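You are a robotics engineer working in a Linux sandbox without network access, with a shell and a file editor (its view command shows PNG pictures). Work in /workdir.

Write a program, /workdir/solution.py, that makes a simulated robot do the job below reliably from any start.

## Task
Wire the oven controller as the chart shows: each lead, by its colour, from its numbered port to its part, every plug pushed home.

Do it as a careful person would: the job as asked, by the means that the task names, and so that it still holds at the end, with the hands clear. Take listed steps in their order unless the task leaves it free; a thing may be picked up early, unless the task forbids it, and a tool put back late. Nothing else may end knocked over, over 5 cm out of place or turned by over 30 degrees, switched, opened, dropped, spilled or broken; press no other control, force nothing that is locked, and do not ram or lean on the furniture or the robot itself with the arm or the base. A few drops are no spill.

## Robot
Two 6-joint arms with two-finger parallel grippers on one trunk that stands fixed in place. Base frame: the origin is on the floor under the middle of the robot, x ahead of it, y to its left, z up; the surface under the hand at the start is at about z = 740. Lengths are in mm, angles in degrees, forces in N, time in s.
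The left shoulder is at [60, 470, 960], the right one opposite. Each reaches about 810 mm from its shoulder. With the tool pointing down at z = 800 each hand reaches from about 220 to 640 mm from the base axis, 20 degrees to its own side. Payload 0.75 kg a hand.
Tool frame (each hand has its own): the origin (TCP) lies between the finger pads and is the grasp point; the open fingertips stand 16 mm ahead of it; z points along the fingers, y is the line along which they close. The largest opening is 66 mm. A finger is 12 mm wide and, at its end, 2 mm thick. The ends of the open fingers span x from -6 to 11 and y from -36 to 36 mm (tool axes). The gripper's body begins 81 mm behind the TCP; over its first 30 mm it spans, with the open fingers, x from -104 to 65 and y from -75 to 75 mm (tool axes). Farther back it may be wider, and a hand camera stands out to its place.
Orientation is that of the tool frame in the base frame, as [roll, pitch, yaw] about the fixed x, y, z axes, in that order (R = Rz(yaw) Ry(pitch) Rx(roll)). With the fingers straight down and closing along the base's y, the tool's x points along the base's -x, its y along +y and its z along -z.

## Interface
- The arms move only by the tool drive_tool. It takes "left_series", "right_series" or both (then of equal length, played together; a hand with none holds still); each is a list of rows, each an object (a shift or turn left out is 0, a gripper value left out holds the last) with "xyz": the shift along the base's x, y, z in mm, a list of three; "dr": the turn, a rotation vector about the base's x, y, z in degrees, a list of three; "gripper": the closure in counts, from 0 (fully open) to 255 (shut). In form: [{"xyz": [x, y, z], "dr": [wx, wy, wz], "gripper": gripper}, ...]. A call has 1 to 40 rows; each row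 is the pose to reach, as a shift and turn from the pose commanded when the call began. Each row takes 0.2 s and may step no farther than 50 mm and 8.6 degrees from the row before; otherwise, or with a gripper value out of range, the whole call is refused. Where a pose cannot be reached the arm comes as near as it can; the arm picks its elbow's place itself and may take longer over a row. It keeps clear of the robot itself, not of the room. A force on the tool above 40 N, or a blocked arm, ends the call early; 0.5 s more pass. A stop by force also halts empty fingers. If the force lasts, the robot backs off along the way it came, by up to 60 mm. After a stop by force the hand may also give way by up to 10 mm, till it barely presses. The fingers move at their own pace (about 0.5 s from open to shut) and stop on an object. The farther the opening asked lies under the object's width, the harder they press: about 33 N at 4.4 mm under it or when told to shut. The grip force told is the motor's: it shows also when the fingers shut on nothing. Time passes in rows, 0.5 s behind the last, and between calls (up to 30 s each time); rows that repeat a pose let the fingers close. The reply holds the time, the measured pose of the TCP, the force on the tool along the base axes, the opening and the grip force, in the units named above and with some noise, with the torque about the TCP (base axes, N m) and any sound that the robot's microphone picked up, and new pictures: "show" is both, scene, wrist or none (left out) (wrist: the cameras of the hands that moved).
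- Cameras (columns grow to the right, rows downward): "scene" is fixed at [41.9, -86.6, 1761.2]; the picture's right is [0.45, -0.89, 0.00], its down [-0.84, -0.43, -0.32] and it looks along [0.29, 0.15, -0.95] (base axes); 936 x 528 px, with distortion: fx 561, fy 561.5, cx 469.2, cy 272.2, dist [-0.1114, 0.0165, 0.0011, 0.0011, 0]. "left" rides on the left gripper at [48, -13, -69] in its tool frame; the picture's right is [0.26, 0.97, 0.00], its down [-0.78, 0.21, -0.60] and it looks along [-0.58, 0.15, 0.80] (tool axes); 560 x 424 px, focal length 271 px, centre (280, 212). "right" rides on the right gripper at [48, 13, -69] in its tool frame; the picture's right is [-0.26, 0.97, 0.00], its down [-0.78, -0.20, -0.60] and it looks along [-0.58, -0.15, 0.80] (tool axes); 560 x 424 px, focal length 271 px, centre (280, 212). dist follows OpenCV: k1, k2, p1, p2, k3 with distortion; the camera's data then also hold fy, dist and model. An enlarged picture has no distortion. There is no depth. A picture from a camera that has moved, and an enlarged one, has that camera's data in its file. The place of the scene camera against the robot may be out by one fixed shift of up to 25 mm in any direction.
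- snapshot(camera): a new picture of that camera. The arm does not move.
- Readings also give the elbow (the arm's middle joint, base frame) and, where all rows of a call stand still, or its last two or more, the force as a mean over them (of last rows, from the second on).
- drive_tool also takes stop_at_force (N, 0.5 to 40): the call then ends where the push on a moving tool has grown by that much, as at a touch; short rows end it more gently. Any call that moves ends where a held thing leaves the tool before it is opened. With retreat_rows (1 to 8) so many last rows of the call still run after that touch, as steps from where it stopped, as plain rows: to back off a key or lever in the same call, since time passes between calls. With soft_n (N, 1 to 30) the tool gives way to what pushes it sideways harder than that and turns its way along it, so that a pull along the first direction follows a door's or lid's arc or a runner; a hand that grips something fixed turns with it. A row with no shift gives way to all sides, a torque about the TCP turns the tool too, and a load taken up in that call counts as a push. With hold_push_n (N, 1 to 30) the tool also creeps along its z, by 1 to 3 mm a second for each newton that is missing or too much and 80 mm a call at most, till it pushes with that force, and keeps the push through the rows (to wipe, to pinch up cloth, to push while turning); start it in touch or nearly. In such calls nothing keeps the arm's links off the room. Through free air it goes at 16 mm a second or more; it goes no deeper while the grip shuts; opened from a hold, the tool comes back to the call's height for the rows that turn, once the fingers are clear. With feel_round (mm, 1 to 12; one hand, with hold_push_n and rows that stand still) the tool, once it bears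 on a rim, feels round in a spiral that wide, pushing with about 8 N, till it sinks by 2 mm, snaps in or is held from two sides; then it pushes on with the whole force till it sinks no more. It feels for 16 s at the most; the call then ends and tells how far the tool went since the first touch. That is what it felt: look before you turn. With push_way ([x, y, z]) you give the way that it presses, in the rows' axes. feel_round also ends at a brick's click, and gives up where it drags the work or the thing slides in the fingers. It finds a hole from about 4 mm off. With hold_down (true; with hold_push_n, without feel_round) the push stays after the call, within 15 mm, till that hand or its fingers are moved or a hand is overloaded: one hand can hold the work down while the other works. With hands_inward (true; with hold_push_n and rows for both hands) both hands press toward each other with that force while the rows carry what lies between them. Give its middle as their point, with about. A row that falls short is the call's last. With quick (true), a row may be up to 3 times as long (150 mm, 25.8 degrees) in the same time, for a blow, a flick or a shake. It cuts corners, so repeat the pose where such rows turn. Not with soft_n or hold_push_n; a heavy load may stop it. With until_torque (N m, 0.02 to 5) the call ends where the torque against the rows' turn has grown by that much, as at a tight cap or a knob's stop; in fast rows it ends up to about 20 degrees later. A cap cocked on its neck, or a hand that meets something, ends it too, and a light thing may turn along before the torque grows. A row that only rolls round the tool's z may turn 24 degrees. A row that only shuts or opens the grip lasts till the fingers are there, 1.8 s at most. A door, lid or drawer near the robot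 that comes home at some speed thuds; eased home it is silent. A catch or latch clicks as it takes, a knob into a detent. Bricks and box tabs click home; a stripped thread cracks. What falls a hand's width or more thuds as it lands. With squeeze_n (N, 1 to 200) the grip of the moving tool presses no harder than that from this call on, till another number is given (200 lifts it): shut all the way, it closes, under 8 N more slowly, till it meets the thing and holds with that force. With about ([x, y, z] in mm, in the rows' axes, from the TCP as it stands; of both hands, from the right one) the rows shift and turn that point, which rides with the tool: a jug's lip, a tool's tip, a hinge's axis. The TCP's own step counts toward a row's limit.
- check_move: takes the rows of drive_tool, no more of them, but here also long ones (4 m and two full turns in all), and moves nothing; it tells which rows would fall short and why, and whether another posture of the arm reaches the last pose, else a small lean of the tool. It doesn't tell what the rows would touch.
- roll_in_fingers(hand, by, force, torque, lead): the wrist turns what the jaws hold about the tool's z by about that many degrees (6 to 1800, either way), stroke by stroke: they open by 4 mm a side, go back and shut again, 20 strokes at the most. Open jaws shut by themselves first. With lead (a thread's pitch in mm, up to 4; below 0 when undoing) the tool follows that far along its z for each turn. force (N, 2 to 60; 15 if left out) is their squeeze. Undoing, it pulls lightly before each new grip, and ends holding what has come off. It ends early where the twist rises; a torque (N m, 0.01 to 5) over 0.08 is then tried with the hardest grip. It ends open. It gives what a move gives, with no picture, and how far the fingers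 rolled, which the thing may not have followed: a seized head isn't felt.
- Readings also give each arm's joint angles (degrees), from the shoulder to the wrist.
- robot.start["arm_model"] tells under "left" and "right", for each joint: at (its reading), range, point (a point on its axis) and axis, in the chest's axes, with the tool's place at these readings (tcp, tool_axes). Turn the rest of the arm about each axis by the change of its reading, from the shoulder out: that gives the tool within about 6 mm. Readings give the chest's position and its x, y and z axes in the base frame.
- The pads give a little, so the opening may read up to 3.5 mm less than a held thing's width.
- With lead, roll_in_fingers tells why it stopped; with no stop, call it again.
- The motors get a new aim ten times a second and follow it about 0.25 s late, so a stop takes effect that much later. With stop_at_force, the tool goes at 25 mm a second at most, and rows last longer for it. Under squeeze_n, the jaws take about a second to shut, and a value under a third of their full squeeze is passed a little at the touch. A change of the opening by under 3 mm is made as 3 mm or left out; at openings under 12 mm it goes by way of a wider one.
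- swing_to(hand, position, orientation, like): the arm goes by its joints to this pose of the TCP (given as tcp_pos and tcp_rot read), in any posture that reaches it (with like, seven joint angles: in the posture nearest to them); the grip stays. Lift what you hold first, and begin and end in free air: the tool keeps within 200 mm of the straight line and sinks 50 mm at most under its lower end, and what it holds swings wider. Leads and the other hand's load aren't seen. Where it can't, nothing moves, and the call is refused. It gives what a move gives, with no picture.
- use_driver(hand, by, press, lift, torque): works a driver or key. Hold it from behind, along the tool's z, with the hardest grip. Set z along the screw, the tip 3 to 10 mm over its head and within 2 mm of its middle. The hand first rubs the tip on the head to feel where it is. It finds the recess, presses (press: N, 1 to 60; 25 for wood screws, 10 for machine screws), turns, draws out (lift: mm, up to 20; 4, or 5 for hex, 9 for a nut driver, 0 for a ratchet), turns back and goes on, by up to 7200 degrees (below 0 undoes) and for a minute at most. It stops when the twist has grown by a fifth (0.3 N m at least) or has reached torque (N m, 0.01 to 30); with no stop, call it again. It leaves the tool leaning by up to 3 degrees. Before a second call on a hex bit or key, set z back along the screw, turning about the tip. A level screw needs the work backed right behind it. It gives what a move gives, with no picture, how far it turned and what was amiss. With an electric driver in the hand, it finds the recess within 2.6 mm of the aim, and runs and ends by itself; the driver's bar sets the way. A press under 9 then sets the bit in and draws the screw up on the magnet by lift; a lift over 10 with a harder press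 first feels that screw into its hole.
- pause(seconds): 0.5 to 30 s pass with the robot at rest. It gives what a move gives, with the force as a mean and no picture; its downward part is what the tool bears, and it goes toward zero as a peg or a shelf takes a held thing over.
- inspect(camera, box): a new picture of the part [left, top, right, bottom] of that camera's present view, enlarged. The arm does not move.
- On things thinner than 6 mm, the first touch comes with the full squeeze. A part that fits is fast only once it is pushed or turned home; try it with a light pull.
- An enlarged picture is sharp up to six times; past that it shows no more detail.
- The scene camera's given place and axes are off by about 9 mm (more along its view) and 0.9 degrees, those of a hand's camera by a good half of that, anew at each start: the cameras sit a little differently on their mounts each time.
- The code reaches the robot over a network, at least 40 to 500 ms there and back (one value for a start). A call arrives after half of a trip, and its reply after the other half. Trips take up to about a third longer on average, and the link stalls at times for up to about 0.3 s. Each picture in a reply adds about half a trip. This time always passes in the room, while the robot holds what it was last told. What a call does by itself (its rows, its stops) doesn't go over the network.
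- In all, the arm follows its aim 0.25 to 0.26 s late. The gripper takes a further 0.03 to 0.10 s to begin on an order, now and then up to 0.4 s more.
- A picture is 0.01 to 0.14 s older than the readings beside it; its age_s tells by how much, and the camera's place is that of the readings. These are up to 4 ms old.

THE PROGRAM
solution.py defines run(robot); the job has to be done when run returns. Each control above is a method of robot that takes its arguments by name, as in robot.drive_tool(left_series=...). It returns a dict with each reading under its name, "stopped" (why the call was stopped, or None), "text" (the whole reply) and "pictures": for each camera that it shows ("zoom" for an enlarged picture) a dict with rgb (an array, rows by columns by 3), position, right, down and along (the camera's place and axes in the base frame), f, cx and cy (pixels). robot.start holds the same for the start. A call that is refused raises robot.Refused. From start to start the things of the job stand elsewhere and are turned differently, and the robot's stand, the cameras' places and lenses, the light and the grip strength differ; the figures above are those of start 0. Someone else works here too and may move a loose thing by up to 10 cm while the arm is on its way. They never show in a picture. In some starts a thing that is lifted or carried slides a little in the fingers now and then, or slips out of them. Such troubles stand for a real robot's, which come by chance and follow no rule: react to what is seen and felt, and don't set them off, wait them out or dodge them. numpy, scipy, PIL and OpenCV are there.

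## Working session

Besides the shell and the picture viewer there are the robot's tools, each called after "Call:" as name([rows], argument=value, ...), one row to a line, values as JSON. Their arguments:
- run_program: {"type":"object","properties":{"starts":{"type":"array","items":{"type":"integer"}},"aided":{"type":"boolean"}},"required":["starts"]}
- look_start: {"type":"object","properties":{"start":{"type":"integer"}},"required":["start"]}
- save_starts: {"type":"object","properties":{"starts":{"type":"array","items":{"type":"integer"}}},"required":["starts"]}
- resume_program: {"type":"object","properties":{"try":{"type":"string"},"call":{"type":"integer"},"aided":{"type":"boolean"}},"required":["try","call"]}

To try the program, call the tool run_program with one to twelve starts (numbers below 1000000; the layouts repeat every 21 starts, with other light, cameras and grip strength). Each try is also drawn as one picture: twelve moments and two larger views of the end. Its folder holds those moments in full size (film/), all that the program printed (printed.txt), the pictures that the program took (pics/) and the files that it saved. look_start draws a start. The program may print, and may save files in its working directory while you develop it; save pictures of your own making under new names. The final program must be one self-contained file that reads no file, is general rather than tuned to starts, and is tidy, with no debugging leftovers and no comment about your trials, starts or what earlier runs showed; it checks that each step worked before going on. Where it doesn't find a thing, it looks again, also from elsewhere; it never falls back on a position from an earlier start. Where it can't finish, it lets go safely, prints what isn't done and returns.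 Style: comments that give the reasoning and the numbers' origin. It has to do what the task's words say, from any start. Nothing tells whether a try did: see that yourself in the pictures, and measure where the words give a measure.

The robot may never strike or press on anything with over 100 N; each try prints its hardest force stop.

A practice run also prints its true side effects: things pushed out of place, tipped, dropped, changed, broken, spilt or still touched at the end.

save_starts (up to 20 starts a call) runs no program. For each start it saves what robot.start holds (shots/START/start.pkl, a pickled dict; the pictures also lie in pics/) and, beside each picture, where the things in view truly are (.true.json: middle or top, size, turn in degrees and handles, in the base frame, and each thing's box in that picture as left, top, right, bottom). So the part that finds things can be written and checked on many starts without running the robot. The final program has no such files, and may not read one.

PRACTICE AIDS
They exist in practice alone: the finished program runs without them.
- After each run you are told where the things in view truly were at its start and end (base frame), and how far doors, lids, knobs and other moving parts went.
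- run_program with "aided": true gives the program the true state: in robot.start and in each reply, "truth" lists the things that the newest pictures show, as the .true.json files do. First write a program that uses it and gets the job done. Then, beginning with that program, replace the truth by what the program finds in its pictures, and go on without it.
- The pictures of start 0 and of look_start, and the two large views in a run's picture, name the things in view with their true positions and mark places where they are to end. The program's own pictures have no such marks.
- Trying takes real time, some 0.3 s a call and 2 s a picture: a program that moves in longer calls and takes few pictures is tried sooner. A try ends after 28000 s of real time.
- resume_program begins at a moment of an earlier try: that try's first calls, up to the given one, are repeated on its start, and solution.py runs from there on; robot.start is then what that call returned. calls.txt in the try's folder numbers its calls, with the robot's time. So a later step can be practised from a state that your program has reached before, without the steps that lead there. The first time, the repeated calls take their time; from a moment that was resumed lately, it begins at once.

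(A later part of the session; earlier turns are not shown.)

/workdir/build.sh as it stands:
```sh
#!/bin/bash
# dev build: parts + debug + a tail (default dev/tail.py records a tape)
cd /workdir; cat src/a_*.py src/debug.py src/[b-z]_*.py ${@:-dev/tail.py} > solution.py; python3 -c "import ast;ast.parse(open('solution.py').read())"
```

```bash
cd /workdir && cat src/g_plan.py
```

```text
# ---------------------------------------------------------------- planning

OPEN_TO_PICK, OPEN_TO_LET_GO = 28.0, 22.0  # mm; 7 and 4 mm of air beside the barrel
CORD = 420.0  # its length
TABLE_FRONT, TABLE_ENDS = -290, (-670, 600)  # x and y in the board's frame


class Table:
    """What the hand cameras last saw lying in front of the board."""

    def __init__(self):
        self.plugs = []  # the newest first
        self.last_y = {}  # colour: where to begin looking for a plug that has gone missing
        self.colours = {colour: np.zeros(TopView.SHAPE, np.float32) for colour in COLOURS}
        self.fresh = {colour: np.zeros(TopView.SHAPE, np.float32) for colour in COLOURS}  # seen since that lead moved

    def note(self, top):
        found = top.plugs()

        def gone(old):
            return (any(new.colour == old.colour and apart(old.pose, new.pose) < 15 for new in found)
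                    or top.shows(old.pose) and top.plug_score(old.colour, flat(old.pose))[0] < 0.6)
        for old in filter(gone, self.plugs):
            self.forget(old)
        self.plugs = found + self.plugs
        for colour, shares in top.colours.items():
            self.colours[colour][top.seen] = shares[top.seen]
            self.fresh[colour][top.seen] = 1

    def stir(self, colour):
        """This lead is being moved, so where its cord was tells nothing any more."""
        self.colours[colour][:] = self.fresh[colour][:] = 0

    def known(self, colour, spot):
        """Whether this spot has been seen since any of the other leads moved."""
        corners = list(product((-15, 15), repeat=2))
        return all(TopView.at(seen, flat(spot), corners).min() > 0.5
                   for other, seen in self.fresh.items() if other != colour)

    def others(self, plug):
        return [other for other in self.plugs if apart(other.pose, plug.pose) > BARREL_RADIUS]

    def forget(self, plug):
        self.plugs = self.others(plug)
        self.last_y[plug.colour] = plug.pose[1, 3]

    def beside(self, plug, place):
        """How far to either side of place, which is on this plug, the axis of another one passes."""
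        axis = spaced(SLEEVE_END * X, PIN_TIP * X, 12)
        points = [point for other in self.others(plug) for point in carry(inv(place) @ other.pose, axis)]
        return min((abs(y) for x, y, _ in points if abs(x) < 10), default=np.inf)

    def clutter(self, colour, places, xs, ys):
        """The part of this patch of a plug's frame that other leads cover, for each place."""
        others = np.max([shares for other, shares in self.colours.items() if other != colour], axis=0)
        return TopView.at(others, places, [(x, y) for x in xs for y in ys]).mean(1)


def threat(places, socket, other):
    """0 to 1 for plugs lying at these places: how much the cord from socket to other
    is in the way. It runs like a Bezier arch, 130 mm deep over a span of 320 and 165
    over 225, and hangs in the air for the first 100 mm, where it would come between the fingers."""
    t, span = np.linspace(-0.05, 0.5, 12), SOCKETS[other] - SOCKETS[socket]
    x = SLEEVE_END - BARREL_HALF - 4 * (250 - 0.38 * abs(span)) * t * (1 - t)
    y = SOCKETS[socket] + span * t * t * (3 - 2 * t)
    away = np.hypot(places[..., :1] - x, places[..., 1:2] - y) / (18 + 20 * t)
    return (np.interp(t, (0.2, 0.35), (1, 0.5)) * np.exp(-0.5 * away ** 2)).max(-1)


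Move = namedtuple("Move", "cost plug arm grip socket spot")  # to the socket, or else to the spot
Bay = namedtuple("Bay", "side edge")  # the table from side * y = edge outward; side 1 is the left


class End:
    """The places where one end of a lead can be, the present one first: what it costs to
    put it there and to take it from there in each way, and to leave it there for good."""

    def __init__(self, places, putting, taking, leaving, seated):
        self.places, self.leaving, self.seated = np.array(places), np.array(leaving), np.array(seated)
        self.putting, self.taking = np.float32(putting), np.float32(taking)


class Planner:
    """Chooses the next move. Neither arm reaches far past the middle and a cord is short, so
    a lead walks to its sockets plug by plug, and changes hands on the table. Costs are in
    units of strain."""

    # The hand's lean, and its heading against the plug's. Leaning lifts the hand's body over the boxes.
    GRIPS = [*product((0, 8, 15, 20, 25, 30), [0]), *product((0, 15), (180, -180))]
    LAY_ROLLS = (0, -10, 10, -20, 20)
    MOVE = 2.5  # the cost of any move
    # Spots keep 58 mm from the table's edges, and so far from the face that the hand clears the boxes.
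    XS, YS = range(TABLE_FRONT + 58, -111, 20), range(TABLE_ENDS[0] + 58, TABLE_ENDS[1] - 58, 24)

    def __init__(self, arms, table, chart, wired):
        self.table, self.chart, self.wired = table, chart, wired
        self.failures = Counter()  # for each lead, arm and grip
        self.used = []  # the colour and the spot of each plug that was laid down
        self.spots = np.array([pose((x, y, BARREL_RADIUS), heading)
                               for x, y, heading in product(self.XS, self.YS, (0, -25, 25, -55, 55))])
        self.ways = [(arm, grip) for arm in arms for grip in self.GRIPS]
        self.laying = self.winding(self.spots) + [self.lay_costs(arm, self.spots, self.hold(grip)).min(0)
                                                  for arm, grip in self.ways]
        self.picking = {side: self.pick_costs(side) for side in (-1, 1)}

    # ------------------------------------------------------------ what the arms can do

    @staticmethod
    def hold(grip, along=-2.0):
        return grip_on_plug(grip[0], along, grip[1])

    def winding(self, plugs):
        """For each way, infinite for the plugs that it holds only after a whole turn of the wrist.
        Carrying a plug from one side of that limit to the other would twist a loop into its cord."""
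        turned = [heading_of(plugs) + grip[1] - arm.facing(plugs[..., :3, 3])[1] for arm, grip in self.ways]
        return np.where(np.abs(turned) > 180, np.inf, 0)

    def lay_costs(self, arm, spots, hold):
        """For each roll about the plug's axis, which lets an arm reach farther sideways."""
        return np.array([arm.strain(spots @ pose(roll=roll) @ hold) + (roll / 28) ** 2 for roll in self.LAY_ROLLS])

    def pick_costs(self, side):
        """For each way and spot. The cord is stiff enough to swing a plug that is
        let go by up to 60 degrees, towards pointing away from its partner."""
        costs = np.array([self.winding(plugs) + [arm.strain(plugs @ self.hold(grip)) for arm, grip in self.ways]
                          for plugs in (self.spots @ pose(heading=side * swing) for swing in (5, 30, 55))])
        return np.minimum(costs, costs.min(0) + 2 * self.MOVE).mean(0)

    def room(self, tool, opening):
        """A cost for the hand coming within 10 mm of the board or its plugs."""
        free = clearance(tool, hand_points(opening), self.wired)
        return np.inf if free < 2 else (max(0, 10 - free) / 6) ** 2

    def lift(self, arm, plug, hold):
        """The cost of picking up with this hold on the plug, and the best roll. A roll
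        takes the wrist off straight, but one fingertip then slides on the table."""
        options = [(np.inf, 0)]
        for roll in (0, -12, 12):
            tool = plug @ pose(roll=roll) @ hold
            cost = arm.strain(np.array([tool, shifted(tool, 45 * Z)])).max() + (roll / 12) ** 2
            if cost < min(options)[0]:
                options.append((cost + self.room(tool, OPEN_TO_PICK), roll))
        return min(options)

    def lifting(self, plug):
        """The cost of picking this plug up in each way; one that has failed before is dearer."""
        return self.winding(plug.pose) + [self.lift(arm, plug.pose, self.hold(grip))[0]
                                          + self.failures[plug.colour, arm.side, grip] for arm, grip in self.ways]

    def entry(self, arm, socket, hold):
        """The cost of plugging in with this hold on the plug, and the best roll."""
        options = [(np.inf, 0)]
        for roll in range(-35, 36, 7):
            before, home = (in_line(socket, depth, roll) @ hold for depth in (-25, HOME))
            cost = 2.5 * (arm.strain(np.array([before, home])).max() + (roll / 28) ** 2)
            if cost < min(options)[0]:
                options.append((cost + self.room(home, OPEN_TO_LET_GO), roll))
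        return min(options)

    # ------------------------------------------------------------ which lead is next

    def free_sockets(self, colour):
        return sorted((socket for socket in self.chart[colour] if socket not in self.wired), key=SOCKETS.get)

    def loose(self, colour):
        """The lead's loose plugs as far as they are known, from right to left like its free sockets."""
        newest = [plug for plug in self.table.plugs if plug.colour == colour][:len(self.free_sockets(colour))]
        return sorted(newest, key=lambda plug: plug.pose[1, 3])

    def all_found(self, colour):
        return len(self.loose(colour)) == len(self.free_sockets(colour))

    def staging(self, order):
        """A loose plug that gets under a wired cord links with it when it is lifted. So each
        lead has to wait clear of the stretch of table that those before it will use.
        Gives the effort for this order, and a bay for each lead that has to make way."""
        ys = {colour: np.array([plug.pose[1, 3] for plug in self.loose(colour)]) for colour in order}
        effort, bays, edges = 0, {}, {1: -np.inf, -1: -np.inf}
        for rank, colour in enumerate(order):
            effort += 10 * rank * (len(ys[colour]) == 1)  # what is begun is finished first
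            side = 1 if ys[colour].mean() > ys[order[0]].mean() else -1
            out = np.sort(side * ys[colour])
            effort += 10 * sum(side * ys[earlier].mean() > out.mean() for earlier in order[:rank])  # nor does any pass another
            if out[0] < edges[side] - 20:  # plugs do not stay quite where they are laid
                # A lead that keeps coming back is hooked on another, and pulling more would not free it.
                moves = sum(lead == colour for lead, _ in self.used)
                if moves < 6:
                    bays[colour] = Bay(side, edges[side])
                parked = np.maximum(out, edges[side] + 52 * np.arange(len(out)))
                effort += max(1, moves - 1) * np.sum((parked > out + 20) + (parked - out) / 200)
                effort += max(0, parked[-1] - max(side * y for y in self.YS)) / 20
                edges[side] = parked[-1] + 52
            for side in edges:
                edges[side] = max(edges[side], *side * ys[colour], *(side * SOCKETS[name] + 50 for name in self.chart[colour]))
        return effort, bays

    def next_lead(self, colours):
        """Of these, the lead to move next, and its bay if it only makes way. The outermost goes first."""
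        order = min(permutations(colours), key=lambda order: self.staging(order)[0])
        bays = self.staging(order)[1]
        log('order', order, bays)
        return bays.popitem() if bays else (order[0], None)

    # ------------------------------------------------------------ the moves of one lead

    def untidiness(self, colour):
        """For each spot: cords under the plug or the fingers, other plugs near, a cord left askew or hanging
        off the table. A spot that this lead has used before gets dearer, so that no plan goes round in circles."""
        places = flat(self.spots)
        cost = 8 * self.table.clutter(colour, places, np.arange(-24, 44, 4), np.arange(-12, 13, 4))
        cost += 8 * self.table.clutter(colour, places, np.arange(-12, 13, 3), np.arange(-21, 22, 3))
        for sockets in self.chart.values():
            if all(socket in self.wired for socket in sockets):
                cost += 3 * np.maximum(*(threat(places, *ends) for ends in permutations(sockets)))
        along = np.array([[x, 0, 0, 1] for x in (-40, -10, 15, 40)], float).T
        for other in self.table.plugs:
            offsets = (self.spots @ along)[..., None] - (other.pose @ along)[:, None]
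            cost += (np.maximum(0, 45 - np.linalg.norm(offsets, axis=1).min((1, 2))) / 10) ** 2
        for lead, spot in self.used:
            cost += (lead == colour) * np.exp(-((places - flat(spot))[:, :2] ** 2).sum(1) / 30 ** 2)
        return cost + (places[:, 2] / 60) ** 2 + (np.maximum(0, -195 - places[:, 0]) / 50) ** 2

    def end(self, colour, socket, side, untidy, bay):
        """The End of a lead that belongs in this socket."""
        never = np.full(len(self.ways), np.inf)
        if socket in self.wired:
            return End([in_line(socket)], np.c_[never], np.c_[never], [0], [True])
        plug = self.loose(colour)[self.free_sockets(colour).index(socket)]
        goal = [SOCKETS[name] for name in self.chart[colour]] if bay is None else bay.side * (bay.edge + np.r_[0, 60])
        (_, y, heading), ys = flat(self.spots).T, [plug.pose[1, 3], *goal]
        keep = ((min(ys) - 70 < y) & (y < max(ys) + 70) & (side * heading > -40)
                & (untidy + self.laying.min(0) < 8))
        places = np.array([plug.pose, in_line(socket), *self.spots[keep]])
        # A lean of 25 degrees clears the boxes best and still lets the camera see the socket.
        entering = [np.inf if grip[1] or bay else self.entry(arm, socket, self.hold(grip))[0] + ((grip[0] - 25) / 20) ** 2
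                    for arm, grip in self.ways]
        seated = np.arange(len(places)) == 1
        leaving = np.where(seated, 0, np.inf)
        if bay:  # at its edge, and so far forward that the cord stays on the table
            x, y, _ = flat(places).T
            past = bay.side * y - bay.edge
            leaving = np.maximum(past / 100, -past / 2) + np.maximum(0, max(self.XS) - x) / 50
        return End(places, self.MOVE + np.c_[never, entering, (self.laying + untidy)[:, keep]],
                   np.c_[self.lifting(plug), never, self.picking[side][:, keep]], leaving, seated)

    @staticmethod
    def cord_costs(mover, partner, side, sockets):
        """For mover arriving at each place while partner is at each of its own. The cord needs some of
        its length for its bends: past 340 mm it tugs at a seated partner, or drags a loose one along.
        Near the table's edge, where the cord hangs over, it does so sooner and could pull the plug off.
        Swapping the ends over would twist a loop into the cord, so mover keeps to its side."""
        tails = [(end.places @ np.r_[SLEEVE_END, 0, 0, 1])[:, :2] for end in (mover, partner)]
        offset = tails[0][:, None] - tails[1]
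        length = np.linalg.norm(offset, axis=2)
        tug = np.where(length > 345, np.inf, (np.maximum(0, length - 300) / 45) ** 2)
        slack = np.interp(partner.places[:, 0, 3] - TABLE_FRONT, (20, 110), (240, 320))
        cost = np.where(partner.seated, tug, (np.maximum(0, length - slack) / 25) ** 2)
        cost += np.clip((45 - side * offset[..., 1]) / 15, 0, 3.5) ** 2
        cost[mover.seated] += 3 * threat(flat(partner.places), *sockets)
        cost[:, partner.seated] += 3 * threat(flat(mover.places), *sockets[::-1])[:, None]
        cost[np.ix_(mover.seated, partner.seated)] = 0
        return np.float32(cost)

    def next_move(self, colour, bay=None):
        """The first move of the lead's cheapest way into its sockets, or into the bay. It is
        found backward from the goal, over all pairs of places of the two ends."""
        sockets, untidy = sorted(self.chart[colour], key=SOCKETS.get), self.untidiness(colour)
        right, left = (self.end(colour, socket, side, untidy, bay) for socket, side in zip(sockets, (-1, 1)))
        to_go = np.float32(right.leaving[:, None] + left.leaving)
        ends = [(right, sockets[0], to_go, self.cord_costs(right, left, -1, sockets)),
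                (left, sockets[1], to_go.T, self.cord_costs(left, right, 1, sockets[::-1]))]
        for end, _, rest, cord in ends * 5:
            arriving = rest + cord
            for putting, taking in zip(end.putting, end.taking):
                np.minimum(rest, taking[:, None] + (putting[:, None] + arriving).min(0), out=rest)
        moves = []
        for plug, (end, socket, rest, cord) in zip(self.loose(colour), (e for e in ends if e[1] not in self.wired)):
            costs = end.taking[:, :1] + end.putting + (rest + cord)[:, 0]
            way, place = np.unravel_index(costs.argmin(), costs.shape)
            goal = (socket, None) if end.seated[place] else (None, end.places[place])
            moves.append(Move(costs.min(), plug, *self.ways[way], *goal))
        move = min(moves, key=lambda move: move.cost)
        if not np.isfinite(move.cost):
            move = self.tow(colour, [plug.pose for plug in self.loose(colour)])
        return move

    def tow(self, colour, strays):
        """For a lead with a plug out of reach, at one of these places: a move
        of the other plug that draws it forward by the cord."""
        for plug, stray in product(self.loose(colour), strays):
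            span = np.linalg.norm((self.spots - stray)[:, :3, 3], axis=1)
            costs = (self.lifting(plug)[:, None] + self.laying + self.untidiness(colour)
                     + ((span - CORD) / 20) ** 2 - self.spots[:, 0, 3] / 10)
            way, place = np.unravel_index(costs.argmin(), costs.shape)
            if stray is not plug.pose and np.isfinite(costs.min()):
                return Move(costs.min(), plug, *self.ways[way], None, self.spots[place])
        for plug in self.loose(colour):
            self.table.forget(plug)  # it may have been seen wrongly
        raise Trouble(f"no hand can get at the {colour} plugs")

    def refuge(self, move):
        """A clear spot near where this move's plug lay."""
        away = np.linalg.norm((self.spots - move.plug.pose)[:, :3, 3], axis=1)
        laying = self.laying[self.ways.index((move.arm, move.grip))]
        return self.spots[np.argmin(laying + self.untidiness(move.plug.colour) + away / 25)]
```

```bash
cd /workdir && cat src/f_hand.py src/debug.py dev/tail.py
```

```text
class Trouble(Exception):
    """A step has not worked out; the plan is made anew from what is then seen."""


class HeldBack(Trouble):
    """A hand has not got where it was sent: something is in its way, or a cord is caught."""


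class Arm:
    """One arm with its hand and camera. Poses are in the board's frame and true,
    that is, with the calibration's offsets taken in."""

    STIFFNESS = np.array([2.7, 4.0, 6.0, 1.1, 1.8, 1.3])  # N m a degree: the readings' torque over the joints' lag
    TRAVEL_Z = 120.0  # here the rail and the housing pass over the tallest knob

    def __init__(self, robot, side):
        self.robot, self.side, self.calibration = robot, side, None
        chest = frame(np.transpose(robot.start["chest axes"]), robot.start["chest position"])
        self.kinematics = Kinematics(robot.start["arm_model"][side], chest)
        self.play = Play()
        self.read(robot.start)
        self.aim = self.resting_aim()  # the pose last commanded, from which the rows count
        self.first_view = View(robot.start["pictures"][side])
        self.nominal = self.mount = inv(self.told) @ self.first_view.told

    def read(self, reply):
        axes = Rotation.from_euler("xyz", reply[self.side + "_tcp_rot"], degrees=True).as_matrix()
        self.told = frame(axes, reply[self.side + "_tcp_pos"])
        self.joints = self.kinematics.inverse(self.told, np.array(reply[self.side + "_joint angles"])[TURNING])
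        self.opening = reply[self.side + "_opening"]
        self.force = np.array(reply[self.side + "_contact_force"])

    def resting_aim(self):
        """The command that holds a hand at rest here, with each joint in the middle of its play."""
        slopes = self.kinematics.forward(self.joints)[1]
        return self.kinematics.forward(self.joints + self.play.lead(0, slopes))[0]

    def board(self):
        return self.calibration.board(self.side)

    def tool(self):
        true = self.joints + self.calibration.offsets(self.side, self.joints)
        return inv(self.board()) @ self.kinematics.forward(true)[0]

    def camera(self):
        return self.tool() @ self.mount

    def joints_for(self, goal, near):
        true = self.kinematics.inverse(self.board() @ goal, near)
        return true - self.calibration.offsets(self.side, near)

    def strain(self, goal):
        return self.kinematics.strain(self.board() @ goal)

    def ways(self, start, end):
        """The way each joint turns from one pose to the other."""
        joints = self.joints_for(start, self.joints)
        return Play.ways(self.joints_for(end, joints) - joints)

    def reading(self, start, end, push):
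        """The force that the motors will tell on this way: the push and their own friction."""
        slopes = self.kinematics.forward(self.joints_for(start, self.joints))[1]
        levers = np.vstack([slopes[:3], np.degrees(slopes[3:]) / 1000])
        friction = np.linalg.solve(levers.T, self.ways(start, end) * Play.HALF * self.STIFFNESS)
        return np.linalg.norm(friction[3:] + push * X)

    def holds(self):
        """The pads give, so a barrel of 14 mm reads as about 12.5."""
        return 10.5 < self.opening < 14

    def picture(self):
        picture = self.robot.snapshot(camera=self.side)["pictures"][self.side]
        view = View(picture)
        mask_fingers(view, self.mount, self.opening)
        record(self, view, picture)
        return view

    def enlarged(self, camera, point, half):
        """A picture of what lies within half (pixels across and down) of point; camera is in the same frame."""
        middle = np.clip(self.first_view.pixels(camera, point), half, self.first_view.size - half)
        box = [int(side) for side in np.r_[middle - half, middle + half]]
        picture = self.robot.inspect(camera=self.side, box=box)["pictures"]["zoom"]
        record(self, View(picture), picture)
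        return View(picture)

    def wake(self, attempt):
        """Finds the fingers and the board in a first picture; tells whether it could.
        Against a dark background the fingers show only in part, so a better view is tried first."""
        view = View(self.robot.snapshot(camera=self.side)["pictures"][self.side])
        mount, share = find_mount(view, self.nominal, self.opening, attempt)
        if share < 0.88 - 0.05 * attempt:
            return False
        self.mount = mount
        mask_fingers(view, mount, self.opening)
        return self.locate(view, ())

    def find_held(self, colour, expected):
        """The held plug's pose in the tool's frame, from an enlarged picture of the fingertips."""
        view = self.enlarged(self.mount, expected[:3, 3], (106, 80))
        held = find_barrel(view, self.mount, colour, expected, (4, 2.5, 8),
                           lambda points: clear_of_fingers(points, self.mount[:3, 3], self.opening), 0.42)
        if held is None:
            raise Trouble(f"the {colour} plug does not sit well in the fingers")
        return held

    def locate(self, view, wired):
        """Improves the calibration with what the picture shows of the board. Tells whether it could."""
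        camera, slopes, prior = self.calibration.predict(self)
        empty = [name for name in SOCKETS if name not in wired]
        start, least = np.zeros(6), 20
        if np.sqrt(np.trace(prior[:3, :3])) > 1.0:  # degrees; too vague to go for the nearest edges
            root, score = np.linalg.cholesky(prior), board_score(view, camera)
            best, _ = search(lambda z: score(z @ root.T) - 0.5 * (z ** 2).sum(1), np.ones(6),
                             [(1, 2000), (0.4, 800), (0.2, 400), (0.1, 300), (0.05, 300)])
            start, least = root @ best, 100
        # A true match finds 85 % of the outline or more. One that has locked
        # on to neighbouring edges finds less, and is then tried from other starts.
        fits = []
        for scatter in np.random.default_rng(0).normal(size=(8, 6)) * [0.2, 0.2, 0.2, 4, 3, 3]:
            fits.append(Fit([view], lambda eye: board_outline(eye, empty), lambda x: nudge(camera, x), prior,
                            (12, 8, 5, 3, 2, 2) if fits else (7, 5, 3, 2, 2), start + scatter * bool(fits)))
            if fits[-1].share > 0.85:
                break
        fit = max(fits, key=lambda fit: fit.found)
        good = fit.found >= least and fit.share > 0.7
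        log('locate', self.side, fit.x, fit.found, fit.share, good, len(fits))
        if good:
            self.calibration.update(slopes, prior, fit)
        return good

    def send(self, aims, opening=None):
        """Drives through commanded poses. Gives the reply; its "stopped" tells of an early end."""
        steps = []
        for before, aim in zip([self.aim] + aims, aims):
            change = gap(aim, before)
            count = int(max(np.linalg.norm(change[3:]) / 48, np.linalg.norm(change[:3]) / 8.3)) + 1
            steps += [nudge(before, change * k / count) for k in range(1, count + 1)]
        grip = {} if opening is None else {"gripper": int(round(255 * (1 - opening / WIDEST)))}
        for first in range(0, len(steps), 40):
            changes = [gap(step, self.aim) for step in steps[first:first + 40]]
            rows = [{"xyz": change[3:].tolist(), "dr": change[:3].tolist(), **grip} for change in changes]
            try:
                reply = self.robot.drive_tool(**{self.side + "_series": rows})
            except self.robot.Refused as refusal:
                raise Trouble(f"a move was refused: {refusal}") from refusal
            self.read(reply)
            self.aim = nudge(self.aim, changes[-1])
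            log('send', self.side, len(rows), self.tool()[:3, 3], 'q', self.joints.round(), 'lag', self.kinematics.inverse(self.aim, self.joints) - self.joints, 'F', self.force, self.opening, reply['stopped'] or '', *[l for l in reply['text'].split('\n') if 'heard' in l])
            if reply["stopped"] or "out of reach" in reply["text"] or apart(self.aim, self.told) > 70:
                self.aim = self.resting_aim()  # the robot has given up the pose that was asked
                self.play.doubt()
                break
        return reply

    def go(self, *goals, pace=35.0, ways=None, push=None, opening=None, within=25.0):
        """Straight lines through the goals, pace mm a row, each joint commanded
        ahead by its play in the way it turns (or in the given ways). With push, a
        force along x in N, the hand is in touch with something: each joint then also gets
        the command that its share of that load bends out of it, so the hand stays in line."""
        here, joints, aims = self.tool(), self.joints, []
        first = joints
        for goal in goals:
            change = gap(goal, here)
            count = int(max(np.linalg.norm(change[3:]) / pace, np.linalg.norm(change[:3]) / 6)) + 1
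            for k in range(1, count + 1):
                before, joints = joints, self.joints_for(nudge(here, change * k / count), joints)
                turning = Play.ways((joints - before) * count) if ways is None else ways
                slopes = self.kinematics.forward(joints)[1]
                lead = self.play.lead(turning, slopes)
                if push is not None:
                    lead += np.degrees(slopes[3:].T) / 1000 @ self.board()[:3, 0] * push / self.STIFFNESS
                aims.append(self.kinematics.forward(joints + lead)[0])
            here = goal
        reply = self.send(aims + aims[-1:], opening)
        log('   miss', gap(self.tool(), here))
        if push is None:
            held_back = apart(here, self.tool()) > within
            if held_back:
                self.play.doubt()  # it may be the play that is wrong, and not the hand that is caught
            if apart(self.aim, aims[-1]) < 0.01:
                moved = (self.joints - first) * turning > 0.03
                lags = self.kinematics.inverse(self.aim, self.joints) - self.joints - self.play.sag(slopes)
                self.play.learn(turning if ways is None else turning * moved, lags, np.linalg.norm(joints - first))
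            if held_back or reply["stopped"]:
                raise HeldBack(f"the {self.side} hand was held back")
        return reply

    def creep(self, *goals):
        """A call for each 20 mm, so that a cord drawing taut is felt before it is tugged."""
        for goal in goals:
            start = self.tool()
            change = gap(goal, start)
            count = int(np.linalg.norm(change[3:]) / 20) + 1
            for k in range(1, count + 1):
                self.go(nudge(start, change * k / count), within=10)

    def facing(self, place):
        """The level way from the shoulder to place, and its heading."""
        way = unit((place - carry(inv(self.board()), self.kinematics.shoulder)) * [1, 1, 0])
        return way, np.degrees(np.arctan2(way[..., 1], way[..., 0]))

    def travel(self, goal, opening=None, wary=False):
        """Up, across and down to goal. A long turn goes by way of facing outward,
        as the other way round would wind the wrist up."""
        start, end = (shifted(T, max(self.TRAVEL_Z - T[2, 3], 0) * Z) for T in (self.tool(), goal))
        first, last = (wrapped(heading_of(T @ FINGERS_DOWN) - self.facing(T[:3, 3])[1]) for T in (start, end))
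        between = spaced([*start[:3, 3], first], [*end[:3, 3], last], int(abs(last - first) / 100))
        way = [start, *(hand_pose(place, self.facing(place)[1] + turned) for *place, turned in between), end]
        way = [T for T in way if min(np.abs(gap(T, other)).max() for other in (self.tool(), goal)) > 10]
        if wary:
            self.creep(*way, goal)
        else:
            self.go(*way, goal, pace=45, opening=opening)

    def outlook(self, place, height):
        """A pose from which place shows in the half of the picture that the fingers
        leave free: between straight under the camera and 35 degrees ahead."""
        way, heading = self.facing(place)
        poses = []
        for back, lean in ((0.2, 0), (0.4, 0), (0.6, 8), (0.8, 15), (1.1, 25)):
            x, y, _ = place - back * height * way
            poses.append(hand_pose((min(x, -45), y, height), heading, lean))
        return poses[np.argmin(self.strain(np.array(poses)) + 0.3 * np.arange(len(poses)))]

    def open_to(self, opening):
        self.send([self.aim], opening)
import pickle, time, os
np.set_printoptions(suppress=True, precision=2, linewidth=250)
LOGFILE = ['log.txt']
NOW = dict(call=0, t=0.0, truth=None)
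def log(*a):
    a = [round(float(x), 2) if isinstance(x, (float, np.floating)) else x for x in a]
    if LOGFILE[0]:
        with open(LOGFILE[0], 'a') as f: print(f"[{NOW['call']} {NOW['t']:.0f}s]", *a, file=f)
    else: print(*a)
def dump(name, thing):
    if LOGFILE[0] == 'log.txt':
        with open(name, 'ab') as f: pickle.dump(thing, f)
def record(arm, view, picture):
    view.number = NOW['call']
    dump('views.pkl', dict(n=view.number, side=arm.side, mount=arm.mount, opening=arm.opening, tool=arm.tool(), board=arm.board(), joints=arm.joints))
    log('picture', arm.side, round(view.f))
def packed(reply, fn):
    out = dict(reply)
    out['pictures'] = {k: dict(p, rgb=fn(p['rgb'])) for k, p in (reply.get('pictures') or {}).items()}
    return out
def read_tape(name):
    import glob
    out = []
    for part in sorted(glob.glob(name.replace('tape.pkl', 'tape*.pkl'))):
        with open(part, 'rb') as f:
            while True:
                try: out.append(pickle.load(f))
                except EOFError: break
    return out
class TapeEnd(BaseException): pass
class Tape:
    """Records the robot's replies; with a tape, plays its first calls back before going live."""
    def __init__(self, robot, tape=None, upto=None):
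        self.robot, self.played = robot, read_tape(tape)[:None if upto is None else upto + 1] if tape else []
        self.Refused = robot.Refused if robot else RuntimeError
        NOW['call'] = -1
        self.start = self.call('start', {})
    def call(self, name, kw):
        NOW['call'] += 1
        if NOW['call'] < len(self.played):
            was, _, reply = self.played[NOW['call']]
            if was != name: raise TapeEnd(f'call {NOW["call"]}: {name} but tape has {was}')
            reply = packed(reply, lambda b: cv2.imdecode(b, 1))
        elif self.robot is None: raise TapeEnd('end')
        else: reply = self.robot.start if name == 'start' else getattr(self.robot, name)(**kw)
        dump(f"tape{NOW['call'] // 200:02d}.pkl", (name, kw, packed(reply, lambda a: cv2.imencode('.png', a)[1])))
        NOW['t'] = reply.get('time_s', NOW['t']); NOW['truth'] = reply.get('truth') or NOW['truth']
        return reply
    def __getattr__(self, name):
        return lambda **kw: self.call(name, kw)


plain_run = run
def run(robot):
    plain_run(Tape(robot))
```

```bash
cd /workdir && cat src/e_seeing.py; cat dev/summary.py
```

```text
# ---------------------------------------------------------------- finding things


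def board_score(view, camera):
    """A score for many changes of the camera's pose: how well the board's colours then fit."""
    points, expected = board_patches(camera[:3, 3])
    tones = view.tones()

    def score(changes):
        uv = view.pixels_for(camera, changes, points)
        return (view.shows(uv) * (likeness(sample(tones, uv), expected) - 0.4)).sum(1)
    return score


def find_board(view, seed):
    """The board's place and heading in the base frame, roughly, from the scene camera.
    The search spreads over what the arms can reach of a table at z = 740."""
    guess = pose((520, 0, 740))
    camera = inv(guess) @ view.told
    score = board_score(view, camera)

    def fitness(places):
        rotvec = np.outer(-places[:, 2], Z)
        eyes = np.einsum("nij,nj->ni", turn(rotvec), camera[:3, 3] - places * [1, 1, 0])
        return score(np.c_[rotvec, eyes - camera[:3, 3]]) - places[:, 2] ** 2

    best, _ = search(fitness, np.array([70, 130, 3.0]), [(1, 4000), (0.3, 1000), (0.1, 500), (0.03, 300)], seed)
    return guess[:3, 3] + best * [1, 1, 0], best[2]


def read_chart(view, camera):
    """{colour: (port, part)} from a picture of the chart, or None if it does not read clearly."""
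    def pixels(places, points):
        cards = np.array([pose((170 + x, 20 + y, z), heading, -CARD_LEAN) for x, y, z, heading in places])
        return np.clip(view.pixels(camera, np.einsum("nij,pj->npi", cards[:, :3, :3], points) + cards[:, None, :3, 3]), -9, 9999)

    # The weakest of red, green and blue tells any ink, yellow too, from paper.
    weakest = np.log(cv2.GaussianBlur(view.rgb, (0, 0), 1).min(2) + 12)
    ink = np.float32(np.clip(3 * (np.percentile(weakest, 95) - weakest) - 0.7, 0, 1))
    paper = np.vstack([on_card(range(-50, 121, 20), np.r_[ROW_Z - 20, 262]), on_card((-202, 202), range(70, 300, 20)),
                       on_card(range(-180, 181, 20), (297,))])
    inked = np.vstack([on_card(ICON_YS + FRAME_YS, np.r_[ROW_Z - 6, ROW_Z + 6]), on_card((DIGIT_Y,), ROW_Z)])

    def contrast(places):
        return sample(ink, pixels(places, inked)).mean(1) - sample(ink, pixels(places, paper)).mean(1)

    place, score = search(contrast, np.array([40, 70, 5, 9.0]), [(1, 10000), (0.3, 2000), (0.1, 1000), (0.03, 400)])

    def tone_at(ys, zs):
        uv = pixels([place], on_card(ys, zs))[0]
        return np.median(tone(sample(view.rgb, uv)[view.shows(uv)]), axis=0) if view.shows(uv).sum() >= 4 else np.zeros(3)

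    # Against the paper, a frame is as dark as its box would be against grey 170.
    frames = {part: tone(BOXES[part][5]) - tone([170] * 3) for part in PARTS}
    hues, chart = {**HUES, "white": (0, 0)}, {}
    for row, z in enumerate(ROW_Z):
        white = tone_at(range(-20, 81, 20), (z + 20,))
        lead, rim = (tone_at(ys, (z - 5, z, z + 5)) - white for ys in (ICON_YS, FRAME_YS))
        colour = min(hues, key=lambda name: np.linalg.norm(lead[1:] - hues[name]))
        chart[colour] = f"port {row + 1}", min(frames, key=lambda name: np.linalg.norm(rim - frames[name]))
        log('row', lead, rim, chart[colour], np.linalg.norm(lead[1:] - hues[colour]), np.linalg.norm(rim - frames[chart[colour][1]]))
    log('chart', place, score)
    every_socket_once = sorted(sum(chart.values(), ())) == sorted(SOCKETS)
    return chart if every_socket_once and score > 0.55 else None


def find_mount(view, nominal, opening, seed):
    """Where a hand camera really sits, from the fingers' edges, and the part of them that was found."""
    model = finger_outline(opening)
    brightness = np.log(view.rgb.mean(2) + 20)

    def contrast(changes):
        outside, inside = (sample(brightness, view.pixels_for(nominal, changes, points))
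                           for points in (model[0] + model[2], model[0] - model[2]))
        return np.clip(outside - inside, -0.5, 0.5).sum(1)

    spread = np.repeat([0.4, 5.0], 3)  # a good half of the scene camera's error
    rough, _ = search(contrast, spread * [1, 1, 1, 1.6, 1.6, 1.6], [(1, 15000), (0.4, 3000), (0.15, 1000)], seed)
    fit = Fit([view], lambda eye: model, lambda x: nudge(nominal, x), np.diag(spread ** 2), (5, 4, 3, 2, 2), rough)
    log('mount', fit.x, fit.found, fit.share)
    return nudge(nominal, fit.x), fit.share


def fit_plug(view, camera, colour, guess, spread, reaches):
    """A plug's pose near guess and its Fit. spread is for x, y, z, heading and pitch."""
    def place(x):
        return guess @ pose(x[:3], x[3], x[4])
    fit = Fit([view], lambda eye: plug_outline(eye, colour), lambda x: inv(place(x)) @ camera,
              np.diag(np.square(spread)), reaches)
    return place(fit.x), fit


def find_barrel(view, camera, colour, guess, spread, shows, least_share):
    """The pose of a plug that is held in line, by the pads or by a socket, or None.
    spread tells how far it may have slid, sunk and pitched from guess, shows(points)
    what is not hidden."""
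    def outline(eye, plug):
        model = plug_outline(eye, colour)
        return model[:, shows(carry(plug, model[0]))]

    local, spread = inv(guess) @ camera, np.array(spread, float)
    points, _, outward, steps = outline(local[:3, 3], guess)
    if len(points) < 22:
        return None
    pixel = np.linalg.norm(local[:3, 3]) / view.f  # mm
    soft = cv2.GaussianBlur(view.rgb, (0, 0), max(0.22 / pixel, 0.6))

    def contrast(slips):
        rotvec = np.outer(slips[:, 2], Y)
        eyes = np.einsum("nij,nj->ni", turn(rotvec), local[:3, 3] - slips[:, [0, 0, 1]] * [1, 0, 1])
        changes = np.c_[rotvec, eyes - local[:3, 3]]
        outside, inside = (sample(soft, view.pixels_for(local, changes, points + way * outward))
                           for way in (0.5, -0.5))
        rise = np.where(steps.any(1), ((outside - inside) * steps).sum(2), np.linalg.norm(outside - inside, axis=2))
        return np.tanh(rise / 20).sum(1) - 0.3 * ((slips / spread) ** 2).sum(1)

    (x, z, pitch), _ = search(contrast, spread, [(1, 3000), (0.25, 800), (0.08, 400)])
    rough = guess @ pose((x, 0, z), pitch=pitch)

    def place(x):
        return rough @ pose(x[:3], x[3], x[4])
    fit = Fit([view], lambda eye: outline(eye, rough), lambda x: inv(place(x)) @ camera,
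              np.diag(np.square([1.5, 0.5, spread[1] / 2, 0.8, spread[2] / 2])),
              np.array([2.5, 1.5, 1, 0.8]) * max(view.f / 271, 2))
    log('barrel', colour, np.array([x, z, pitch]), fit.x, fit.found, fit.share)
    return place(fit.x) if fit.found >= 22 and fit.share > least_share else None


Plug = namedtuple("Plug", "colour pose")


class TopView:
    """The table in front of the board as if seen from straight above, a pixel to
    the mm, at the height of a lying plug's axis. Rows run along x, columns along y."""

    CORNER, SHAPE = np.array([-330.0, -680.0]), (330, 1290)
    GRID = np.dstack([*(np.indices(SHAPE) + CORNER[:, None, None]), np.full(SHAPE, BARREL_RADIUS)])

    def __init__(self, view, camera, located=False):
        self.view, self.camera = view, camera
        self.located = located  # whether the board showed well enough to confirm the camera's pose
        uv = np.clip(view.pixels(camera, self.GRID), -9, 9999)
        sight = self.GRID - camera[:3, 3]
        # Beyond 1.6 mm a pixel, or seen flatter than 30 degrees, a barrel is too vague.
        self.seen = view.shows(uv) & (np.linalg.norm(sight, axis=2) < min(1.6 * view.f, 2 * camera[2, 3]))
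        tones = sample(view.tones(), uv) * self.seen[..., None]
        filled = np.where(self.seen, tones[..., 0], np.median(tones[..., 0][self.seen]) if self.seen.any() else 0)
        surround = cv2.medianBlur(np.uint8(np.clip(filled * 80 + 160, 0, 255)), 61) / 80 - 2
        self.colours = {c: shares * self.seen for c, shares in colour_maps(tones, surround).items()}
        self.dark = np.float32(np.clip(2.5 * (surround - filled) - 0.5, 0, 1))

    @classmethod
    def at(cls, image, places, points):
        """A map's values at points (x, y) of a thing, for each of its places (x, y, heading)."""
        points, places = np.asarray(points, float), np.atleast_2d(places)
        turned = np.exp(1j * np.radians(places[:, 2:])) * (points[:, 0] + 1j * points[:, 1])
        rows, columns = places[:, :1] + turned.real, places[:, 1:2] + turned.imag
        return sample(image, np.stack([columns - cls.CORNER[1], rows - cls.CORNER[0]], -1))

    def shows(self, plug):
        corners = [(x, y) for x in (SLEEVE_END, 22) for y in (-BARREL_RADIUS, BARREL_RADIUS)]
        return self.at(np.float32(self.seen), flat(plug), corners).min() > 0.5

    def covers(self, places, reach):
        """Which of these places on the table show with all that is within reach of them."""
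        return self.at(np.float32(self.seen), places, [*product((-reach, 0, reach), repeat=2)]).min(1) > 0.5

    def behind(self, colour, points, plug):
        """How much of this colour, the plug's own barrel apart, shows in the line of
        sight through points at any height; NaN where unseen."""
        eye = self.camera[:3, 3]
        landing = eye + (points - eye) * (eye[2] - BARREL_RADIUS) / (eye[2] - points[..., 2:])
        uv = np.clip(landing[..., 1::-1] - self.CORNER[::-1], -9, 9999)
        inside = ((uv > 0) & (uv < self.SHAPE[::-1])).all(-1) & (sample(np.float32(self.seen), uv) > 0.99)
        own = (colour == plug.colour) & (np.abs(carry(inv(plug.pose), landing)) < (21, 12, 9)).all(-1)
        return np.where(inside, sample(self.colours[colour], uv) * ~own, np.nan)

    def plug_score(self, colour, places):
        """Colour on the barrel, none beside it or on the pin, a dark sleeve, then the cord."""
        def mean(image, xs, ys):
            return self.at(image, places, [(x, y) for x in xs for y in ys]).mean(1)
        shares = self.colours[colour]
        return (mean(shares, (-11, -6, 0, 6, 11), (-4.5, 0, 4.5)) - mean(shares, (-10, 0, 10), (-11, 11))
                - 0.5 * mean(shares, (20, 24, 28), (-3, 3)) + 0.2 * mean(shares, (-29, -32), (-1, 1))
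                + 0.5 * mean(self.dark * (1 - shares), (-22, -20, -18), (-1, 1)))

    def plugs(self):
        """The plugs that lie in view, the clearest first."""
        found = []
        for colour, shares in self.colours.items():
            # A barrel fills a square of 9 mm, a cord of 4 mm does not.
            solid = np.uint8(cv2.blur(shares, (9, 9)) > 0.7)
            count, _, sizes, middles = cv2.connectedComponentsWithStats(solid)
            for k in sorted(range(1, count), key=lambda k: -sizes[k, cv2.CC_STAT_AREA])[:6]:
                start = np.r_[middles[k, ::-1] + self.CORNER, 0]
                best, score = search(lambda x: self.plug_score(colour, start + x), np.array([5, 5, 120.0]),
                                     [(1, 1500), (0.15, 300), (0.04, 150)])
                x, y, heading = start + best
                guess = pose((x, y, BARREL_RADIUS), heading)
                if score < 0.9 or not self.shows(guess) or any(apart(guess, other.pose) < 12 for _, other in found):
                    continue
                plug, fit = fit_plug(self.view, self.camera, colour, guess, (2, 2, 0.7, 6, 2), (4, 3, 2, 2))
                log('  blob', colour, np.array([x, y, wrapped(heading)]), score, fit.x, fit.found, fit.share)
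                # What seems to lie partly inside the board is plugged in, or is a piece of the board.
                inside = carry(plug, [PIN_TIP * X, (SLEEVE_END - 15) * X])[:, 0].max() > 6
                if fit.found >= 35 and fit.share > 0.5 and not inside:
                    found.append((score + fit.share, Plug(colour, lying(plug))))
        return [plug for _, plug in sorted(found, key=lambda pair: -pair[0])]


class Cords:
    """The cords round a lying plug. A cord is where every view shows its
    colour in the line of sight, which finds hanging ones as well as lying ones."""

    GRID = np.stack(np.meshgrid(np.arange(-24, 47, 2), np.arange(-20, 21, 2), np.arange(-4, 39, 3),
                                indexing="ij"), -1)

    def __init__(self, plug, tops):
        points = carry(plug.pose, self.GRID)
        agreed = [np.fmin.reduce([top.behind(colour, points, plug) for top in tops]) for colour in COLOURS]
        agreed = np.nan_to_num(agreed)
        filled = agreed.max(0)
        self.foreign = np.delete(agreed, COLOURS.index(plug.colour), 0).max((0, 3))
        self.x, self.y = self.GRID[..., 0, 0], self.GRID[..., 0, 1]
        self.any_height = filled.max(2)
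        self.low = (filled * (self.GRID[..., 2] < 11)).max(2)  # on the table or on the barrel

    def near(self):
        """Whether another lead's cord comes where the fingers or the pin could catch it."""
        return (self.foreign[(np.abs(self.y) <= 14) & (self.x > -14)] > 0.5).sum() >= 4

    def way_in(self, random):
        """Where along the barrel, and how far aside, the shut fingertips come down
        clear of cords. A little behind the middle leaves room to slide under the push."""
        def cost(along, aside):
            lengthwise = np.exp(-((self.x - along) / 8) ** 4)
            tips, swept = lengthwise * np.exp(-((self.y - aside) / 5) ** 2), lengthwise * (np.abs(self.y) < 15)
            return (np.average(self.any_height, weights=tips) + 2 * np.average(self.low, weights=swept)
                    + ((along + 2) / 30) ** 2 + (aside / 40) ** 2 + 0.01 * random.random())
        return min(((along, aside) for along in range(-8, 5, 2) for aside in range(-8, 9, 2)), key=lambda at: cost(*at))
# per run: moves, troubles, leads that moved without being handled
import re,sys,glob,numpy as np
rows=[]
for d in sorted(sum((glob.glob(f'runs/{p}_*') for p in sys.argv[1:]),[]),key=lambda d:(int(d.split('start')[1])%21,d)):
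    n=int(d.split('start')[1]); known={}; moves=0; tr=0; ev=[]; handled=set(); mv=None; since=[]
    for l in open(d+'/log.txt'):
        if 'MOVE' in l: mv=l.split()[3][0]
        if 'TROUBLE' in l: tr+=1
        if 'at grasp' in l: moves+=1; known.pop(mv,None); since.append(mv)
        if '] plugs' in l:
            P={}
            for c,v in re.findall(r'([a-z])\[([^\]]*)\]',l.split('] plugs')[1]): P.setdefault(c,[]).append(np.array(v.split(),float)[:2])
            for c,ps in P.items():
                if c==mv: continue
                if c in known and max(min(np.linalg.norm(p-q) for q in known[c]) for p in ps)>90 and len(known[c])>=2: ev.append(f'{c}@{moves}')
                if len(ps)==2: known[c]=ps
    ok='home' in open(d+'/printed.txt').read().split('\n')[-2] and 'All' in open(d+'/printed.txt').read()
    print(f'L{n%21:<2} {d[5:]:14} {"ok  " if ok else "FAIL"} moves {moves} troubles {tr}',' '.join(dict.fromkeys(ev)))
```

```bash
cd /workdir && ./build.sh && cp -r src tmp/src_022 && df -h /workdir | tail -1
```

```text
/dev/vda        252G  5.3G   76G   7% /
```

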